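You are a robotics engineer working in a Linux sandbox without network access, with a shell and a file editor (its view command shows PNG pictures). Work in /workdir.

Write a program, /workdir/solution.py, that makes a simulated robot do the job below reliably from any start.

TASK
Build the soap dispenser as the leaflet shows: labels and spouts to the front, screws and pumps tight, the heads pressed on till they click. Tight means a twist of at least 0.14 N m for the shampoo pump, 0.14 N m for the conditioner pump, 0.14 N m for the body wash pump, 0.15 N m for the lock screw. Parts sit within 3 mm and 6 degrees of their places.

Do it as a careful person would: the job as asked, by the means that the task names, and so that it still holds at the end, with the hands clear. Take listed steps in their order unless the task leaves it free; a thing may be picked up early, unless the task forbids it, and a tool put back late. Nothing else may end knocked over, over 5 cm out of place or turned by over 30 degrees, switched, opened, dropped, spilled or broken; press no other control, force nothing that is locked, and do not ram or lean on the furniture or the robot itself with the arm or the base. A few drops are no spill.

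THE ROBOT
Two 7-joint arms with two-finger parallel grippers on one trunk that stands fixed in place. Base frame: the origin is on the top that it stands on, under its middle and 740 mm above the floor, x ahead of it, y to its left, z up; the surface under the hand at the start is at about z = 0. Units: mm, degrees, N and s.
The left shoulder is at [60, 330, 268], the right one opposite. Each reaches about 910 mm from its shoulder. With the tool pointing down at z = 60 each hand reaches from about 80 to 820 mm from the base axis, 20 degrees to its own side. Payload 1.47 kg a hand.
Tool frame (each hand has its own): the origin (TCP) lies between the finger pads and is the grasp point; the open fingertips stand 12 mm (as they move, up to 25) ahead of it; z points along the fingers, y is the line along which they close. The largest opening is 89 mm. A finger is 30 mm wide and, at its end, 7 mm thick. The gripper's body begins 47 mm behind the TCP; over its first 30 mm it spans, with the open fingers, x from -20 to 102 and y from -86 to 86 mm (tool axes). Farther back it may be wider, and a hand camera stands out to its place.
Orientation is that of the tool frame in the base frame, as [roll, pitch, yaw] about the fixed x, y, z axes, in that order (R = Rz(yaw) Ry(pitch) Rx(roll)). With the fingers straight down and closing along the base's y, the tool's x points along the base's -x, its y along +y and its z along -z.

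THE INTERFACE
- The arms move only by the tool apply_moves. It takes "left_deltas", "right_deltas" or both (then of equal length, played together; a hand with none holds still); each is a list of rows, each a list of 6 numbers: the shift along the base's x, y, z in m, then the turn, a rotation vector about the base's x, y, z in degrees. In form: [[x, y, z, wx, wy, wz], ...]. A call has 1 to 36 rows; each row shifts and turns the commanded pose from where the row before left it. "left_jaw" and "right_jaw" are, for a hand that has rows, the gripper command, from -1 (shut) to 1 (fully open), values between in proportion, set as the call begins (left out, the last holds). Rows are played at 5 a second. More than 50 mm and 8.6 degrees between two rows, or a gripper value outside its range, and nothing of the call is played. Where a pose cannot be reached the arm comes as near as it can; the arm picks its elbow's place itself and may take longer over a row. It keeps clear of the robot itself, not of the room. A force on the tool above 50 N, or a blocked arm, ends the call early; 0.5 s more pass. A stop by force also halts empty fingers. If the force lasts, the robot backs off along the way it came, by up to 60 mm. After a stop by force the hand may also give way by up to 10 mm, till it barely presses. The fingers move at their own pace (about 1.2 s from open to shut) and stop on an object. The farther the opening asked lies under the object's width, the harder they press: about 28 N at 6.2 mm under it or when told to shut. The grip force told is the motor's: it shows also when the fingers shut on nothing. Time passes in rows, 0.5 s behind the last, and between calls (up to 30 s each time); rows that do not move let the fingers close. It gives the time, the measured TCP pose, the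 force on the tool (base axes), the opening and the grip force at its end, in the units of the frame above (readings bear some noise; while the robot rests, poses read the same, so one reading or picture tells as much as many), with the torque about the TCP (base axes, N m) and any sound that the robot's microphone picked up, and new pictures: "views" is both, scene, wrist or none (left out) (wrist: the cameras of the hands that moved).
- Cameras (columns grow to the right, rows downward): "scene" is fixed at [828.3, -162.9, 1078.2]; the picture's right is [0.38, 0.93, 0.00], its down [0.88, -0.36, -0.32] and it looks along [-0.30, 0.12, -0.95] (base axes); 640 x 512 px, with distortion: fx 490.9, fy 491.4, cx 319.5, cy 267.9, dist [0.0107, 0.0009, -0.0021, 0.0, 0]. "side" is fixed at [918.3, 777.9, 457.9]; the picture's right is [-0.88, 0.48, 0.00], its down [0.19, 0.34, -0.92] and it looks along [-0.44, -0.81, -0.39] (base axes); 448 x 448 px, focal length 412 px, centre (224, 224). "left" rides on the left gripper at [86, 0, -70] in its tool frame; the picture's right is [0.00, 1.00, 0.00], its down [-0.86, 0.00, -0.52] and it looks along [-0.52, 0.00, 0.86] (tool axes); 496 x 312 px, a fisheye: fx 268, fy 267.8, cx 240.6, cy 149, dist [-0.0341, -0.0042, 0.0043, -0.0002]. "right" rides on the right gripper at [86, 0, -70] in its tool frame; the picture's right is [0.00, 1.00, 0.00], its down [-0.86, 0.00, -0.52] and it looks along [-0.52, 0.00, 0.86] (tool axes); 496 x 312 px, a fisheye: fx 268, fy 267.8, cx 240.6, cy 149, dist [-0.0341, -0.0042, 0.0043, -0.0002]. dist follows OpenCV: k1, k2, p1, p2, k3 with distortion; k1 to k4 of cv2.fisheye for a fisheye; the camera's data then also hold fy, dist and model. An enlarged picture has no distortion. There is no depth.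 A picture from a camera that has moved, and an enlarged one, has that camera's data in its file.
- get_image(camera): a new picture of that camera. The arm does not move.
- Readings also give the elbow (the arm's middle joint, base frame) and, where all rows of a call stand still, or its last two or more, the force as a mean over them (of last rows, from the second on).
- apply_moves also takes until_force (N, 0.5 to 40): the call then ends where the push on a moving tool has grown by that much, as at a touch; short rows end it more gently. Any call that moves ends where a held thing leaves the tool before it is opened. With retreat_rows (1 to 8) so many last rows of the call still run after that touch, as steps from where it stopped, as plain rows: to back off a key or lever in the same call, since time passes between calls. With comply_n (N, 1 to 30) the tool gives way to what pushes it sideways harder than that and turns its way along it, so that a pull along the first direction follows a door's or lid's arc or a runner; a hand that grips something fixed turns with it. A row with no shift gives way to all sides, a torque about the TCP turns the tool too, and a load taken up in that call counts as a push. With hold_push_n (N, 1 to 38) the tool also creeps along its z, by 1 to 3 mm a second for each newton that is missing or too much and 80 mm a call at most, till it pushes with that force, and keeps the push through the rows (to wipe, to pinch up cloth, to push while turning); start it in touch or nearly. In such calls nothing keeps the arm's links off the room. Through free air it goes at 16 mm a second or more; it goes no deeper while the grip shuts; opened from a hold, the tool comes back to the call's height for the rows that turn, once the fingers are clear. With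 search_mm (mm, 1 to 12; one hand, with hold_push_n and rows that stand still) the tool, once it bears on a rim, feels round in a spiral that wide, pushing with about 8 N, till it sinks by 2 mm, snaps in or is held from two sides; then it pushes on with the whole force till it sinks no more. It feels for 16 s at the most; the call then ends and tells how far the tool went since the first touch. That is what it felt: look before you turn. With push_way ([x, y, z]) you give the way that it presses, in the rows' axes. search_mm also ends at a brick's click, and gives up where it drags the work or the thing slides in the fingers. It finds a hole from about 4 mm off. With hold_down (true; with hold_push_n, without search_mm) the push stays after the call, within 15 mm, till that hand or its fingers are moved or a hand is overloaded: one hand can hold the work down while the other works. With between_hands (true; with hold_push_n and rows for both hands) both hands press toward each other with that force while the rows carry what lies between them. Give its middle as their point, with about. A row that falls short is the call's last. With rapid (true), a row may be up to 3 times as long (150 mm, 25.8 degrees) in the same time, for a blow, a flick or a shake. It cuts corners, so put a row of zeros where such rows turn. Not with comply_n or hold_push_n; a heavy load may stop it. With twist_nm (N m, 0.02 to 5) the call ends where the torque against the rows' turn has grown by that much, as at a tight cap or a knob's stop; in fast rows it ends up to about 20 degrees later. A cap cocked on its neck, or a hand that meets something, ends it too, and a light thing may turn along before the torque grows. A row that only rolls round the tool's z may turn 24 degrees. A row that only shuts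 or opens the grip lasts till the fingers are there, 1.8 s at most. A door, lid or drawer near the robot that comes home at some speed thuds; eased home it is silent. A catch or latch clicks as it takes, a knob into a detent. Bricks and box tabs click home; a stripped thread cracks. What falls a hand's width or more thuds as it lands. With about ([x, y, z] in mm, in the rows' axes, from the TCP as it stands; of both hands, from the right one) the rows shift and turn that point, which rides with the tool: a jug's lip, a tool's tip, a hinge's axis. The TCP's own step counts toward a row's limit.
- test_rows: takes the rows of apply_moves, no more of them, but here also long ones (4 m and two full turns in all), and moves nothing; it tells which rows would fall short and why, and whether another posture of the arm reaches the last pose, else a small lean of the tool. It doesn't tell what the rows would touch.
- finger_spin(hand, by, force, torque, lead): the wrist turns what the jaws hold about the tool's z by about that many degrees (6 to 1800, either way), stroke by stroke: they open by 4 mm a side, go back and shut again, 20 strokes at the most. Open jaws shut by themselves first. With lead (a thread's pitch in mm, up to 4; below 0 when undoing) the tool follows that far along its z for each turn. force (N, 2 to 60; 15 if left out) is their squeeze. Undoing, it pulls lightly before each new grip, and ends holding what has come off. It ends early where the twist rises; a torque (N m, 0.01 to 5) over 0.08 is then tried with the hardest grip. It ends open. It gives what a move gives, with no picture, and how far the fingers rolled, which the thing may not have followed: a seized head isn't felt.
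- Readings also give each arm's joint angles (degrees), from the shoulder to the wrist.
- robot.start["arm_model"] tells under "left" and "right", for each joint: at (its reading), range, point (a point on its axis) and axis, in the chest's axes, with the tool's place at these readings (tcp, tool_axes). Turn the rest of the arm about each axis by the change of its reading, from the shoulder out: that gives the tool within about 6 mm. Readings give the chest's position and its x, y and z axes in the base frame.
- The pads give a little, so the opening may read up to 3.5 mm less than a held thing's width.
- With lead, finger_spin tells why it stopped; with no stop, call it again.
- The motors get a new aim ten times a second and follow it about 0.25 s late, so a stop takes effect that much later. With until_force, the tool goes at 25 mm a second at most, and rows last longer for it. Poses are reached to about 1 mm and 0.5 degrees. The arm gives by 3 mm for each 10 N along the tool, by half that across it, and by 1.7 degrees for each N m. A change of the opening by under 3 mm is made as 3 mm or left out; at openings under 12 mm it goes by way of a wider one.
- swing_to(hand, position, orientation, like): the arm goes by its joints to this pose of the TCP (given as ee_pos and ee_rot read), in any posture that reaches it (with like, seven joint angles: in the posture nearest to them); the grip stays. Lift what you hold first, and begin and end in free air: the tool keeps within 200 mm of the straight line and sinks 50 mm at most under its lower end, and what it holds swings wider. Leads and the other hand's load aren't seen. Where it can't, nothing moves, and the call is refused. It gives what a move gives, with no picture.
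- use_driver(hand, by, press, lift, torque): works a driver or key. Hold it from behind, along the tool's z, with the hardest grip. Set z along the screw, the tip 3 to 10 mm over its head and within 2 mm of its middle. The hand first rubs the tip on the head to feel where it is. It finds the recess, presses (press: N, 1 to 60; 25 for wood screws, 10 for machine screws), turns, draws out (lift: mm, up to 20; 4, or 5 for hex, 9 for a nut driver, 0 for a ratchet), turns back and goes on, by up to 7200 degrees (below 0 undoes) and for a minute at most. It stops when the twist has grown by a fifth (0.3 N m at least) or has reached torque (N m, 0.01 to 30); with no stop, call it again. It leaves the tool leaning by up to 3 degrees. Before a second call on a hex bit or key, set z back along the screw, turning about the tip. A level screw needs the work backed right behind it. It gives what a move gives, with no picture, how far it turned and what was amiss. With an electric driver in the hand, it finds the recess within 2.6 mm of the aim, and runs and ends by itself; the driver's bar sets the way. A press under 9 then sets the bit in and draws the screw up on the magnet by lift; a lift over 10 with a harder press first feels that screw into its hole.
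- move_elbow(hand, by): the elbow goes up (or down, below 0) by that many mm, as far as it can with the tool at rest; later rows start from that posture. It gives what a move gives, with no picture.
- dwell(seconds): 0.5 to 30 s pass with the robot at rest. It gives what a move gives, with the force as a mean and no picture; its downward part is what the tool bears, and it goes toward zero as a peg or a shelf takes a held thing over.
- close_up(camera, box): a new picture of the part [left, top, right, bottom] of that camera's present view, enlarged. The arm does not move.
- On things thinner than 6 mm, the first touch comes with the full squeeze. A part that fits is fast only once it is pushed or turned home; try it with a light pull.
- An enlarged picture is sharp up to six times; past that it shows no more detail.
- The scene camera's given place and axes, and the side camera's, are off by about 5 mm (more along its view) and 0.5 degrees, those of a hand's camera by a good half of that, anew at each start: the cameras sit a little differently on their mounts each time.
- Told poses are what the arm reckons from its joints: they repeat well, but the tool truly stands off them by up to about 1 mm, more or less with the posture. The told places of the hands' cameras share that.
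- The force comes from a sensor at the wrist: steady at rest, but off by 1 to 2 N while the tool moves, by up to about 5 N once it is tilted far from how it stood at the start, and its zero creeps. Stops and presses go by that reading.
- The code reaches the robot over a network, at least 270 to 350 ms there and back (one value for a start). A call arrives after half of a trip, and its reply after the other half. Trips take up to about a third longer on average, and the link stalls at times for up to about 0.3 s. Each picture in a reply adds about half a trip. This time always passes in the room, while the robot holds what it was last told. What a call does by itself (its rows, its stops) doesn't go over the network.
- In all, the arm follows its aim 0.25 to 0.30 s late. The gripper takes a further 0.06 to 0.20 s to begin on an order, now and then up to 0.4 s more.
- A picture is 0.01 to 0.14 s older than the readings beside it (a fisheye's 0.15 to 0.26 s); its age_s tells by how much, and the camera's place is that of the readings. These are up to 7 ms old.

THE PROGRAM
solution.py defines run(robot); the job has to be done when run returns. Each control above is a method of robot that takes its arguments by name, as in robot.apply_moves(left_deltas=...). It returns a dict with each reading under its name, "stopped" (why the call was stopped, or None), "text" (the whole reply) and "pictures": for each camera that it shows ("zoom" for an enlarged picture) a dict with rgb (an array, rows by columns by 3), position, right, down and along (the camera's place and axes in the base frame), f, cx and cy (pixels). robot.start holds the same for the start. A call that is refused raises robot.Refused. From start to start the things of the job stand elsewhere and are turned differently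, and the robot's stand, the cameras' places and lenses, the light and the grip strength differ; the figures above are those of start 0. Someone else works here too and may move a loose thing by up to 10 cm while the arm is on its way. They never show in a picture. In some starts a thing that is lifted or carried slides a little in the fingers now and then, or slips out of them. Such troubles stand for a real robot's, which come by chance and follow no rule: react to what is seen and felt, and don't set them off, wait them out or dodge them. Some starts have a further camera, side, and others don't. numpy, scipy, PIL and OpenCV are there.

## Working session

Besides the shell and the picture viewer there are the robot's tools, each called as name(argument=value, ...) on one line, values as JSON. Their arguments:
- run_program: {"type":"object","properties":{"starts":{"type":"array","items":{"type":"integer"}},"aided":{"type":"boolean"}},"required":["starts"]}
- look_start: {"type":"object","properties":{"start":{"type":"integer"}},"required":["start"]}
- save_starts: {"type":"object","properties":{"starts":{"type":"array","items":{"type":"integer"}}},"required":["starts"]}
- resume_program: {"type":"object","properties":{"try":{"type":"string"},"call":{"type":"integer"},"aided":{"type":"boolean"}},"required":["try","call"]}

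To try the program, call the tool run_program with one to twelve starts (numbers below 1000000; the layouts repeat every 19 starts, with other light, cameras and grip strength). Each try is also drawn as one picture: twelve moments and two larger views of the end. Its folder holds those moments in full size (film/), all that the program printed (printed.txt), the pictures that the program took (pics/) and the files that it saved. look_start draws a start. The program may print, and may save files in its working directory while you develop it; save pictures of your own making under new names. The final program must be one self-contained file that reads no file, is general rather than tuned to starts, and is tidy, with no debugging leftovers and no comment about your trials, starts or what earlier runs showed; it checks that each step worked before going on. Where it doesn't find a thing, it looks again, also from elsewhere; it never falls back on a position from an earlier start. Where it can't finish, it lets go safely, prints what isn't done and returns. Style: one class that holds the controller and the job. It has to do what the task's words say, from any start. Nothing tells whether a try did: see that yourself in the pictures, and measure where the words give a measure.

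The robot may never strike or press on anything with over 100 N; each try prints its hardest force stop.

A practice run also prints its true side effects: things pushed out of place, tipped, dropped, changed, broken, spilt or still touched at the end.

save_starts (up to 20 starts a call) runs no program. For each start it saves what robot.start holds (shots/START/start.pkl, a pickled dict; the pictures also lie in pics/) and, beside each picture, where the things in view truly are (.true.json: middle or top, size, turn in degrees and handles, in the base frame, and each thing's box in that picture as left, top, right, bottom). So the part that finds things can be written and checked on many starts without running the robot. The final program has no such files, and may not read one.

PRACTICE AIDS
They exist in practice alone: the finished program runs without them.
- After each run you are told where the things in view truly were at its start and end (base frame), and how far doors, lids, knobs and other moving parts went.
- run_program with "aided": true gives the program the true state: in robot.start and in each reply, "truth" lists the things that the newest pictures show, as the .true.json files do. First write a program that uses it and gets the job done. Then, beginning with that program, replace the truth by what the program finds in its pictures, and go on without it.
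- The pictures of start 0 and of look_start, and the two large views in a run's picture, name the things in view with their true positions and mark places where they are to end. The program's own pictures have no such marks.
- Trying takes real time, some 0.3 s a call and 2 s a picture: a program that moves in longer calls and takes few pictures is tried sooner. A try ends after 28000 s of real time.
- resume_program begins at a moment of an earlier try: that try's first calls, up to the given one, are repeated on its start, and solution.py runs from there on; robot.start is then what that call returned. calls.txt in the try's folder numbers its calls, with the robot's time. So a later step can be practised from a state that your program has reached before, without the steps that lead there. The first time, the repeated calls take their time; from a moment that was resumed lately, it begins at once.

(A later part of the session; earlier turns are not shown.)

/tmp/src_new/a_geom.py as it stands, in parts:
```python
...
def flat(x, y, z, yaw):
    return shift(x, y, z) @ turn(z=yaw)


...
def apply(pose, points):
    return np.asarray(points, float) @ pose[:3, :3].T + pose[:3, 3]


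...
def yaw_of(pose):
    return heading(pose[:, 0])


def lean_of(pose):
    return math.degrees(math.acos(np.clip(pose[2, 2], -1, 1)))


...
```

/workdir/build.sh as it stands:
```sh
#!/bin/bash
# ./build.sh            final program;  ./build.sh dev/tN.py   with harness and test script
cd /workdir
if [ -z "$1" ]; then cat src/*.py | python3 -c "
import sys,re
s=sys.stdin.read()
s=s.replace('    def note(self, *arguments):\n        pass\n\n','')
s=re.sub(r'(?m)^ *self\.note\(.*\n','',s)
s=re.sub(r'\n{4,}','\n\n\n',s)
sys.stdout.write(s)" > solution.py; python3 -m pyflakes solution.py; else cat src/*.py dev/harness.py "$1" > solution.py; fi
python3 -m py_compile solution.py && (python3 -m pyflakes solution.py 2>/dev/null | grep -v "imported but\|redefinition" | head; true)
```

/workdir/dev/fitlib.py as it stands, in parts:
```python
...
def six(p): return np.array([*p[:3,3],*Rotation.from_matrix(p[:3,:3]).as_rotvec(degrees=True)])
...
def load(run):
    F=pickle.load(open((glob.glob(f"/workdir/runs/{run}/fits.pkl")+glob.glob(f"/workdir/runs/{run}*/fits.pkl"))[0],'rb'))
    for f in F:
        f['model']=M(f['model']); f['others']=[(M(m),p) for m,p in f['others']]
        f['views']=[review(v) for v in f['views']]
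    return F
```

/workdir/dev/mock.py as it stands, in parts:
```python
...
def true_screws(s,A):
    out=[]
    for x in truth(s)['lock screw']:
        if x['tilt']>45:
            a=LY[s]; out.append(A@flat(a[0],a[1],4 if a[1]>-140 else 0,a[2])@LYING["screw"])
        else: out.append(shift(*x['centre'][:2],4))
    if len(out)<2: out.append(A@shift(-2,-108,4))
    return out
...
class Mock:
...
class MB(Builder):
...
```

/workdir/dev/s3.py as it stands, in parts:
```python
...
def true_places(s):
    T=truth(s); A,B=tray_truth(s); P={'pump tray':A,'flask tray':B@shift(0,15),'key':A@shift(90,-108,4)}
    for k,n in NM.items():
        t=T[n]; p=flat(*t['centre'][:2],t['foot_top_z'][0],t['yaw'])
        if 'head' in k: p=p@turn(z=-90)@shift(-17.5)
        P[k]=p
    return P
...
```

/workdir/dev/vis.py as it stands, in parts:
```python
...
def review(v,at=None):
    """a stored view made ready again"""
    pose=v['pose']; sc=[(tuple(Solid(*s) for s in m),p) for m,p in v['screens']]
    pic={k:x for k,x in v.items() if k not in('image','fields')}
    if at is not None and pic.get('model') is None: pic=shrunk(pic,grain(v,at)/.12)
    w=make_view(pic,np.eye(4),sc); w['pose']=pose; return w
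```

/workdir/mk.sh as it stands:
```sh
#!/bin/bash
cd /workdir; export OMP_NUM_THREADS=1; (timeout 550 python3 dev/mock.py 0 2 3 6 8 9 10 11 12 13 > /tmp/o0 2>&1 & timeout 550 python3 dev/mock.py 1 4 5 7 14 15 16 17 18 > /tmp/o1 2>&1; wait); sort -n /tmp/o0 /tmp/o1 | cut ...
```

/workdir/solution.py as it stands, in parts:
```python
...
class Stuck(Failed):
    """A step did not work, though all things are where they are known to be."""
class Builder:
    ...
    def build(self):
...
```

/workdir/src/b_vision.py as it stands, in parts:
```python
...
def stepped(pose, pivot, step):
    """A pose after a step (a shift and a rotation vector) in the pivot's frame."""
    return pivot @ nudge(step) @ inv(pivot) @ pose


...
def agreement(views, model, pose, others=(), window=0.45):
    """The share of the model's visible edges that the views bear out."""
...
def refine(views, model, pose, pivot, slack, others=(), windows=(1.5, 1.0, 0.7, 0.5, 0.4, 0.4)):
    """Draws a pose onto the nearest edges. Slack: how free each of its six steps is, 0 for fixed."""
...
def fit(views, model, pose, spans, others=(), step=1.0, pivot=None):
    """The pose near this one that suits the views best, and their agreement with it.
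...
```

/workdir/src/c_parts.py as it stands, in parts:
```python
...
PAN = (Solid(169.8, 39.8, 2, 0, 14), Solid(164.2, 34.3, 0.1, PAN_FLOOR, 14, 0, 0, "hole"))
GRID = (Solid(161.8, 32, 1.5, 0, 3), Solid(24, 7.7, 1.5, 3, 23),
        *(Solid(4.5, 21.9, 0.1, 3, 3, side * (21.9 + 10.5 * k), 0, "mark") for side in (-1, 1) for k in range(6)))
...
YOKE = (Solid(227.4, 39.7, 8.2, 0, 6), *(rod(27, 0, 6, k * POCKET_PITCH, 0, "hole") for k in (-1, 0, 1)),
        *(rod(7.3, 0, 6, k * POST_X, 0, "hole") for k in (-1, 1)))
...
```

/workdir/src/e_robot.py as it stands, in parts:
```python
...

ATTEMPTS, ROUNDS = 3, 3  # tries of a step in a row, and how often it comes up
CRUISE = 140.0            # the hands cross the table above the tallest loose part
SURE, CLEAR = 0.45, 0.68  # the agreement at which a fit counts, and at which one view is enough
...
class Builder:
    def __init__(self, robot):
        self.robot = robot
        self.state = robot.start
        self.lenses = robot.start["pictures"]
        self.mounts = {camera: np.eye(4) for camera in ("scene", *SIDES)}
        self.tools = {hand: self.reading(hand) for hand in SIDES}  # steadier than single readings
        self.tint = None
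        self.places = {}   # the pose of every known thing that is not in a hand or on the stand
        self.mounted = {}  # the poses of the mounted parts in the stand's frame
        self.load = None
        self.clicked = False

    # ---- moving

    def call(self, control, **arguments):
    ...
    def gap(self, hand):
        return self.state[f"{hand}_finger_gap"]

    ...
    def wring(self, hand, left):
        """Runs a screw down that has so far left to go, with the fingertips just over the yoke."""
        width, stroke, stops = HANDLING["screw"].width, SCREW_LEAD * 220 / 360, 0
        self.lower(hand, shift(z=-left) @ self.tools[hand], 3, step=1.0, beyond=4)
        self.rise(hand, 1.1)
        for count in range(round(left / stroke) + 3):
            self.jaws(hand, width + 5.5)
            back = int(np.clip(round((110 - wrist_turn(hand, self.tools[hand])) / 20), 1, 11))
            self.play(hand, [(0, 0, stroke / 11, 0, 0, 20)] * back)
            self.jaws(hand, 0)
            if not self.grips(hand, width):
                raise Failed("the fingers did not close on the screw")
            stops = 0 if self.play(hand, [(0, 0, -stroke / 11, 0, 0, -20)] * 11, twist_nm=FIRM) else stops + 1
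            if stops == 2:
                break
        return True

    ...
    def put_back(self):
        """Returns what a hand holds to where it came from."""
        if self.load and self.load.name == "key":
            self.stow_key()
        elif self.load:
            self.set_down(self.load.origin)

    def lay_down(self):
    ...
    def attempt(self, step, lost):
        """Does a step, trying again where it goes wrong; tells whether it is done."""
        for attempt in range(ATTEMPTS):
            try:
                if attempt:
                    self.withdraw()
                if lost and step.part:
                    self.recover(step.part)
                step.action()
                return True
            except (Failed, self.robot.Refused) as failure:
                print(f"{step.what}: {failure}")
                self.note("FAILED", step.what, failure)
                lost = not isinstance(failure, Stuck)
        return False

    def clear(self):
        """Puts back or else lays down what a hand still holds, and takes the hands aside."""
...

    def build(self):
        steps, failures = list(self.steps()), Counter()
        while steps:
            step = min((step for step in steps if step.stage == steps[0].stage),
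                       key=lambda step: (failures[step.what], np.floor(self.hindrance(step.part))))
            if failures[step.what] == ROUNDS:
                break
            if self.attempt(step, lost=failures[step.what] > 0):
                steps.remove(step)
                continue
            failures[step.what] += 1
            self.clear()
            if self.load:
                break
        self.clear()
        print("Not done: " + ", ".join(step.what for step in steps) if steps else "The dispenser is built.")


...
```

```bash
cd /workdir && pkill -f dev/mock.py; sed -i 's/ python3 -m pyflakes solution.py; else/ python3 dev\/lint.py; else/' build.sh && cat > dev/lint.py <<'EOF'
import ast,builtins,symtable,re
s=open('/workdir/solution.py').read(); t=ast.parse(s)
top=symtable.symtable(s,'s','exec'); G={x.get_name() for x in top.get_symbols() if x.is_assigned() or x.is_imported() or x.is_namespace()}
def walk(tb):
    for x in tb.get_symbols():
        if x.is_global() and x.is_referenced() and x.get_name() not in G and not hasattr(builtins,x.get_name()): print('undefined',x.get_name(),tb.get_name())
    for c in tb.get_children(): walk(c)
walk(top)
for g in G:
    if len(re.findall(r'\b'+g+r'\b',s))<2: print('unused global',g)
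for f in ast.walk(t):
    if isinstance(f,ast.FunctionDef):
        st={n.id for n in ast.walk(f) if isinstance(n,ast.Name) and isinstance(n.ctx,ast.Store)}|{a.arg for a in f.args.args}
        ld={n.id for n in ast.walk(f) if isinstance(n,ast.Name) and isinstance(n.ctx,ast.Load)}
        for v in st-ld-{'_','self'}: print('unused local',v,f.name)
C=[c for c in t.body if isinstance(c,ast.ClassDef) and c.name=='Builder'][0]
M={f.name for f in C.body if isinstance(f,ast.FunctionDef)}; A=set(re.findall(r'self\.(\w+)',s))
print('unused methods',M-A,'attrs',A-M)
EOF
./build.sh; cat > dev/mlay.py <<'EOF'
exec(open('/workdir/dev/mock.py').read().split("if __name__=='__main__':")[0])
class M2(MB):
    def stow_key(self): raise Stuck('no')
    def steps(self): return [s for s in MB.steps(self) if s.stage<6.5]
for s in (1,):
    r=Mock(s); B=b=M2(r); r.b=b; b.drops={}; b.plans=[]; b.TP=true_places(s); b.TS=true_screws(s,b.TP['pump tray']); b.build(); print(b.places['key'].round(1),b.TP['key'].round(1),r.low)
EOF
export OMP_NUM_THREADS=1; (./mk.sh > /tmp/mk_all.txt 2>&1 &); timeout 200 python3 dev/mlay.py
```

```text
unused global run
unused local count wring
unused methods {'__init__', 'build'} attrs {'lenses', 'state', 'load', 'robot', 'tint', 'mounts', 'mounted', 'clicked', 'tools', 'places'}
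putting back the key: no
putting back the key: no
putting back the key: no
clearing the hands: no
clearing the hands: no
The key could not be put back; it is laid down in a tray.
The dispenser is built.
[[  0.   -1.    0.  610.1]
 [  1.    0.    0.  385.3]
 [  0.    0.    1.    4. ]
 [  0.    0.    0.    1. ]] [[  0.   -1.    0.  610.1]
 [  1.    0.    0.  385.3]
 [  0.    0.    1.    4. ]
 [  0.    0.    0.    1. ]] (np.float64(-0.5), 'the yoke', 101)
```

```bash
cd /workdir && sed -i 's/for count in range(round(left \/ stroke) + 3)/for _ in range(round(left \/ stroke) + 3)/' src/e_robot.py && cat dev/fitlib.py | head -40; grep -h "examined" runs/02[12]_*/printed.txt 2>/dev/null | cut -c1-200 | head -20; ls runs | tail -3
```

```text
exec(open('/workdir/dev/vis.py').read())
def six(p): return np.array([*p[:3,3],*Rotation.from_matrix(p[:3,:3]).as_rotvec(degrees=True)])
def M(m): return tuple(Solid(*s) for s in m)
def load(run):
    F=pickle.load(open((glob.glob(f"/workdir/runs/{run}/fits.pkl")+glob.glob(f"/workdir/runs/{run}*/fits.pkl"))[0],'rb'))
    for f in F:
        f['model']=M(f['model']); f['others']=[(M(m),p) for m,p in f['others']]
        f['views']=[review(v) for v in f['views']]
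    return F
022_start200
022_start201
022_start202
```

```bash
cd /workdir && export OMP_NUM_THREADS=1; cat > /tmp/vr.py <<'EOF'
exec(open('/workdir/dev/fitlib.py').read())
import time
for f_ in ('c_parts','d_search'): exec(open(f'/workdir/src/{f_}.py').read())
for run in sorted(glob.glob('/workdir/runs/022_start*')):
    run=run.split('/')[-1]
    try: F=pickle.load(open(f'/workdir/runs/{run}/fits.pkl','rb'))
    except Exception as e: print(run,e); continue
    idx=[i for i,f in enumerate(F) if len(f['views'])==2 and abs(M(f['model'])[0].width)>150 and len(f['model'])<15 and M(f['model']) in (YOKE,GRID,PAN)]
    print(run,idx,[k for k in F[0]] if idx else '')
    for i in idx[:2]:
        f=F[i]; model=M(f['model']); others=[(M(m),p) for m,p in f['others']]; views=[review(v) for v in f['views']]
        pose=f['pose'] if 'pose' in f else f['start']
        t=time.time(); pivot=flat(*apply(pose,[0,0,model[-1].high]),yaw_of(pose))
        starts=[stepped(pose,pivot,(0,0,*step,0)) for step in product((0,16),(0,-15,15),(0,-6,6))]
        poses=[fit(views,model,s,(12,12,12,0,3,5),others,2.0,pivot)[0] for s in starts]
        poses=[refine(views,model,e,pivot,(2,2,2,4,4,5),others) for e in poses]
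        sc=[agreement(views,model,e,others) for e in poses]; b=int(np.argmax(sc))
        print(i,len(model),'t',round(time.time()-t,1),'from',six(pose).round(1),'best',b,round(sc[b],2),six(poses[b]).round(1),round(lean_of(poses[b]),1),'first',round(sc[0],2),flush=True)
EOF
timeout 280 python3 /tmp/vr.py; cat /tmp/o0 /tmp/o1 | cut -c1-200
```

```text
022_start184 [1] ['tag', 'views', 'model', 'start', 'spans', 'others', 'step', 'pivot', 'pose', 'score', 'call']
1 2 t 65.2 from [ 615.8 -224.8    3.7    0.1   -0.1   95.2] best 2 0.85 [ 615.8 -224.9    3.6    0.3   -0.1   95.2] 0.3 first 0.84
022_start187 [] 
022_start188 [] 
022_start189 [] 
022_start190 [1] ['tag', 'views', 'model', 'start', 'spans', 'others', 'step', 'pivot', 'pose', 'score', 'call']
1 2 t 38.1 from [ 564.8 -356.3    3.5   -0.2    0.2   83.4] best 0 0.81 [ 564.7 -356.1    3.3    0.1    0.4   83.3] 0.4 first 0.81
022_start191 [] 
022_start193 [] 
022_start194 [] 
022_start195 [35] ['tag', 'views', 'model', 'start', 'spans', 'others', 'step', 'pivot', 'pose', 'score', 'call']
35 6 t 76.9 from [ 470.4 -289.4    6.9    1.1    1.8  -64.9] best 1 0.86 [ 470.4 -289.4    6.9    1.1    1.8  -64.9] 2.0 first 0.86
022_start200 [] 
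022_start201 [1] ['tag', 'views', 'model', 'start', 'spans', 'others', 'step', 'pivot', 'pose', 'score', 'call']
1 2 t 41.5 from [ 615.3 -264.6    4.1    0.2   -0.2   89.3] best 2 0.82 [ 615.4 -264.6    4.2    0.1   -0.4   89.3] 0.4 first 0.81
022_start202 [] 
0 t1339 calls447 pics119 j7 140 ng the parts far596 low -7.9 orange head  
2 t1443 calls480 pics129 j7 138 ng the parts far588 low -10.2 second screw  SHOVEl15g28d44/1.5 ss:l12/0.2+48.0*@[535. 280.]w24 ss:l45/3.3+22.7*@[529. 290.]w9.8
1 t1354 calls450 pics119 j7 154 ng the parts far609 low -5.7 blue head  
4 t1344 calls448 pics119 j7 155 ng the parts far564 low -5.7 blue head  
5 t1380 calls450 pics119 j7 153 ng the parts far597 low -7.7 blue head  
7 t1382 calls452 pics119 j7 152 ng the parts far628 low -7.7 orange head  
```

```bash
cd /workdir; ls runs | sed 's/_start/ /' | awk '{print $1, $2%19}' | awk '$2==2{print}' | tr '\n' ';'; cat > /tmp/m2.py <<'EOF'
exec(open('/workdir/dev/mock.py').read().split("if __name__=='__main__':")[0])
import traceback
class M2(MB):
    def steps(self): return [s for s in MB.steps(self) if s.stage<6.15]
    def play(self,hand,*a,**k):
        self.robot.low=(99,); r=MB.play(self,hand,*a,**k)
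        if self.robot.low[0]<-0.6: print(self.robot.low,self.touching,[f.name for f in traceback.extract_stack()[-6:-1]],self.tools[hand][:3,3].round(1),round(180-lean_of(self.tools[hand])),self.gap(hand))
        return r
s=int(sys.argv[1]); r=Mock(s); B=b=M2(r); r.b=b; b.drops={}; b.plans=[]; b.TP=true_places(s); b.TS=true_screws(s,b.TP['pump tray']); b.build(); print(b.plans)
EOF
OMP_NUM_THREADS=1 timeout 200 python3 /tmp/m2.py 2; cat /tmp/o0 /tmp/o1 | cut -c1-200
```

```text
005 2;006 2;012 2;013 2;014 2;015 2;016 2;018 2;021 2;(np.float64(-10.2), 'the second screw', 139) second screw ['peck_in', 'peck', 'peck', 'lower', 'move'] [521.3 285.7  28.4] 12 24
(np.float64(-2.3), 'the second screw', 140) second screw ['fetch', 'set_down', 'set_down', 'let_go', 'jaws'] [521.3 285.7  28.4] 12 34.0
(np.float64(-0.7), 'the second screw', 153) second screw ['peck_in', 'peck', 'peck', 'lower', 'move'] [550.1 290.1  30.8] 37 9.8
(np.float64(-0.8), 'the second screw', 154) second screw ['fetch', 'set_down', 'set_down', 'let_go', 'jaws'] [550.1 290.1  30.8] 37 20.0
The dispenser is built.
['pa:r0/0.4+0.0', 'gr:l0/0.3+0.1', 'of:r0/0.2+0.0', 'gf:r0/0.7+0.0', 'bf:r0/0.4+0.0', 'yo:r0/0.4+0.0', 'fs:l12/0.3+0.5', 'SHOVEl15g28d44/1.5', 'ss:l12/0.2+48.0*@[535. 280.]w24', 'ss:l45/3.3+22.7*@[529. 290.]w9.8', 'ss:l0/0.0+0.0']
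0 t1339 calls447 pics119 j7 140 ng the parts far596 low -7.9 orange head  
2 t1443 calls480 pics129 j7 138 ng the parts far588 low -10.2 second screw  SHOVEl15g28d44/1.5 ss:l12/0.2+48.0*@[535. 280.]w24 ss:l45/3.3+22.7*@[529. 290.]w9.8
3 t1423 calls476 pics127 j7 157 ng the parts far621 low -5.7 blue head  ss:l9/0.1+50.2*@[551. -40.]w9.8 ss:l45/3.5+23.0*@[519. -30.]w9.8
1 t1354 calls450 pics119 j7 154 ng the parts far609 low -5.7 blue head  
4 t1344 calls448 pics119 j7 155 ng the parts far564 low -5.7 blue head  
5 t1380 calls450 pics119 j7 153 ng the parts far597 low -7.7 blue head  
7 t1382 calls452 pics119 j7 152 ng the parts far628 low -7.7 orange head  
```

```bash
cd /workdir && export OMP_NUM_THREADS=1; cat /tmp/o0 /tmp/o1 | cut -d' ' -f1 | tr '\n' ' '; for i in $(seq 1 100); do n=$(cat /tmp/o0 /tmp/o1 | wc -l); [ $n -ge 9 ] && break; sleep 1; done; pkill -f dev/mock.py; cat /tmp/o0 /tmp/o1 > /tmp/oA; done_=$(cut -d' ' -f1 /tmp/oA | tr '\n' ' '); rest=""; for s in 14 15 18 8 16 17 10 11 12 6 9 13; do echo " $done_ " | grep -q " $s " || rest="$rest $s"; done; echo rest $rest; echo $rest | tr ' ' '\n' | timeout 470 xargs -P2 -I{} python3 dev/mock.py {} > /tmp/oB 2>&1; sort -n /tmp/oA /tmp/oB | cut -c1-250
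```

```text
0 2 3 6 1 4 5 7 14 rest 15 18 8 16 17 10 11 12 9 13
0 t1339 calls447 pics119 j7 140 ng the parts far596 low -7.9 orange head  
1 t1354 calls450 pics119 j7 154 ng the parts far609 low -5.7 blue head  
2 t1443 calls480 pics129 j7 138 ng the parts far588 low -10.2 second screw  SHOVEl15g28d44/1.5 ss:l12/0.2+48.0*@[535. 280.]w24 ss:l45/3.3+22.7*@[529. 290.]w9.8
3 t1423 calls476 pics127 j7 157 ng the parts far621 low -5.7 blue head  ss:l9/0.1+50.2*@[551. -40.]w9.8 ss:l45/3.5+23.0*@[519. -30.]w9.8
4 t1344 calls448 pics119 j7 155 ng the parts far564 low -5.7 blue head  
5 t1380 calls450 pics119 j7 153 ng the parts far597 low -7.7 blue head  
6 t1350 calls448 pics119 j7 143 ng the parts far614 low -5.7 blue head  
7 t1382 calls452 pics119 j7 152 ng the parts far628 low -7.7 orange head  
8 t1425 calls478 pics127 j7 142 ng the parts far594 low -5.7 blue head  ss:l0/0.0+47.4*@[554. 348.]w24 ss:l45/3.3+22.7*@[548. 337.]w9.8
9 t1406 calls467 pics121 j7 158 ng the parts far615 low -5.7 blue head  gh:l28/1.3+22.7*@[431. 156.]w22
10 t1390 calls450 pics119 j7 148  first screw far637 low -7.7 blue head  ke:l24/1.2+2.0
11 t1355 calls449 pics119 j7 148  first screw far619 low -5.7 blue head  
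12 t1371 calls451 pics119 j7 144 second screw far627 low -5.7 blue head  
13 t1358 calls449 pics119 j7 148  first screw far625 low -5.7 blue head  
14 t1488 calls489 pics129 j7 139 ng the parts far529 low -5.7 blue head  SHOVEl30g28d44/9.9 ss:l0/0.0+49.6*@[ 317. -160.]w24 ss:r45/3.6+22.7*@[ 323. -170.]w9.8
15 t1483 calls486 pics127 j7 149  first screw far641 low -6.5 orange head  ss:l0/0.2+48.7*@[567.  32.]w24 ss:r45/3.6+23.0*@[497.  21.]w9.8 ke:l24/1.2+2.2 oh:l10/0.2+3.3
16 t1383 calls461 pics121 j7 140 ng the parts far602 low -7.9 blue head  oh:l0/0.0+21.2*@[562. 375.]w22 gh:l10/0.2+3.8
17 t1398 calls462 pics121 j7 152 ng the parts far611 low -7.7 blue head  gh:l0/0.0+20.9*@[423. 197.]w22 bh:l10/0.2+3.7
18 t1501 calls491 pics131 j7 151  first screw far638 low -5.7 blue head  SHOVEl15g28d44/2.4 SHOVEl21g14d44/0.5 ss:l0/0.1+47.8*@[571.   2.]w9.8 ss:l45/3.6+23.0*@[501.  12.]w9.8
```

```bash
cd /workdir && python3 - <<'EOF'
def sub(p,*pairs):
    s=open(p).read()
    for a,b in pairs:
        assert s.count(a)==1,(p,a,s.count(a))
        s=s.replace(a,b)
    open(p,'w').write(s)
sub('src/e_robot.py',
('''ATTEMPTS, ROUNDS = 3, 3  # tries of a step in a row, and how often it comes up
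''','''ATTEMPTS, ROUNDS = 3, 3   # attempts at a step in a row, and how often it comes up
PATIENCE = 1000.0         # the seconds that may go into failed attempts in all
'''),
('''        self.clicked = False

    # ---- moving''','''        self.clicked = False
        self.wasted = 0.0

    # ---- moving'''),
('''        for attempt in range(ATTEMPTS):
            try:
''','''        for attempt in range(ATTEMPTS):
            if self.wasted > PATIENCE:
                break
            began = self.state["t"]
            try:
'''),
('''                lost = not isinstance(failure, Stuck)
''','''                lost = not isinstance(failure, Stuck)
                self.wasted += self.state["t"] - began
'''),
('''            if self.load:
                break
        self.clear()''','''            if self.load or self.wasted > PATIENCE:
                break
        self.clear()'''),
('''    def build(self):
''','''    def build(self):
        """Does the steps stage by stage; within a stage, parts that are easy to grip go first."""
'''))
EOF
./build.sh; export OMP_NUM_THREADS=1; python3 dev/mlay.py | head -8 & python3 - <<'EOF'
import pickle
s=pickle.load(open('/workdir/shots/0/start.pkl','rb')); print(repr(s['t']))
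ns={}; exec(open('/workdir/solution.py').read(),ns); print('loads', 'note' in dir(ns['Builder']))
EOF
wait; cp solution.py dev/final_023.py; tail -62 solution.py
```

```text
unused global run
unused methods {'build', '__init__'} attrs {'clicked', 'tint', 'wasted', 'robot', 'lenses', 'state', 'load', 'mounted', 'places', 'tools', 'mounts'}
0.0
loads False
putting back the key: no
putting back the key: no
putting back the key: no
clearing the hands: no
clearing the hands: no
The key could not be put back; it is laid down in a tray.
The dispenser is built.
[[  0.   -1.    0.  610.1]
        views = self.overview()
        for name in PARTS:
            if name in self.places and name != needed:
                self.locate(views, name)
        if needed in SCREWS:
            self.places.pop(needed, None)
        elif needed not in self.mounted and not self.load:
            self.seek(views, needed)

    def attempt(self, step, lost):
        """Does a step, trying again where it goes wrong; tells whether it is done."""
        for attempt in range(ATTEMPTS):
            if self.wasted > PATIENCE:
                break
            began = self.state["t"]
            try:
                if attempt:
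                    self.withdraw()
                if lost and step.part:
                    self.recover(step.part)
                step.action()
                return True
            except (Failed, self.robot.Refused) as failure:
                print(f"{step.what}: {failure}")
                lost = not isinstance(failure, Stuck)
                self.wasted += self.state["t"] - began
        return False

    def clear(self):
        """Puts back or else lays down what a hand still holds, and takes the hands aside."""
        for put_away in (self.put_back, self.put_back, self.lay_down):
            try:
                self.withdraw()
                if self.load:
                    put_away()
                for hand in SIDES:
                    self.park(hand)
                return
            except (Failed, self.robot.Refused) as failure:
                print(f"clearing the hands: {failure}")

    def build(self):
        """Does the steps stage by stage; within a stage, parts that are easy to grip go first."""
        steps, failures = list(self.steps()), Counter()
        while steps:
            step = min((step for step in steps if step.stage == steps[0].stage),
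                       key=lambda step: (failures[step.what], np.floor(self.hindrance(step.part))))
            if failures[step.what] == ROUNDS:
                break
            if self.attempt(step, lost=failures[step.what] > 0):
                steps.remove(step)
                continue
            failures[step.what] += 1
            self.clear()
            if self.load or self.wasted > PATIENCE:
                break
        self.clear()
        print("Not done: " + ", ".join(step.what for step in steps) if steps else "The dispenser is built.")


def run(robot):
    Builder(robot).build()
```

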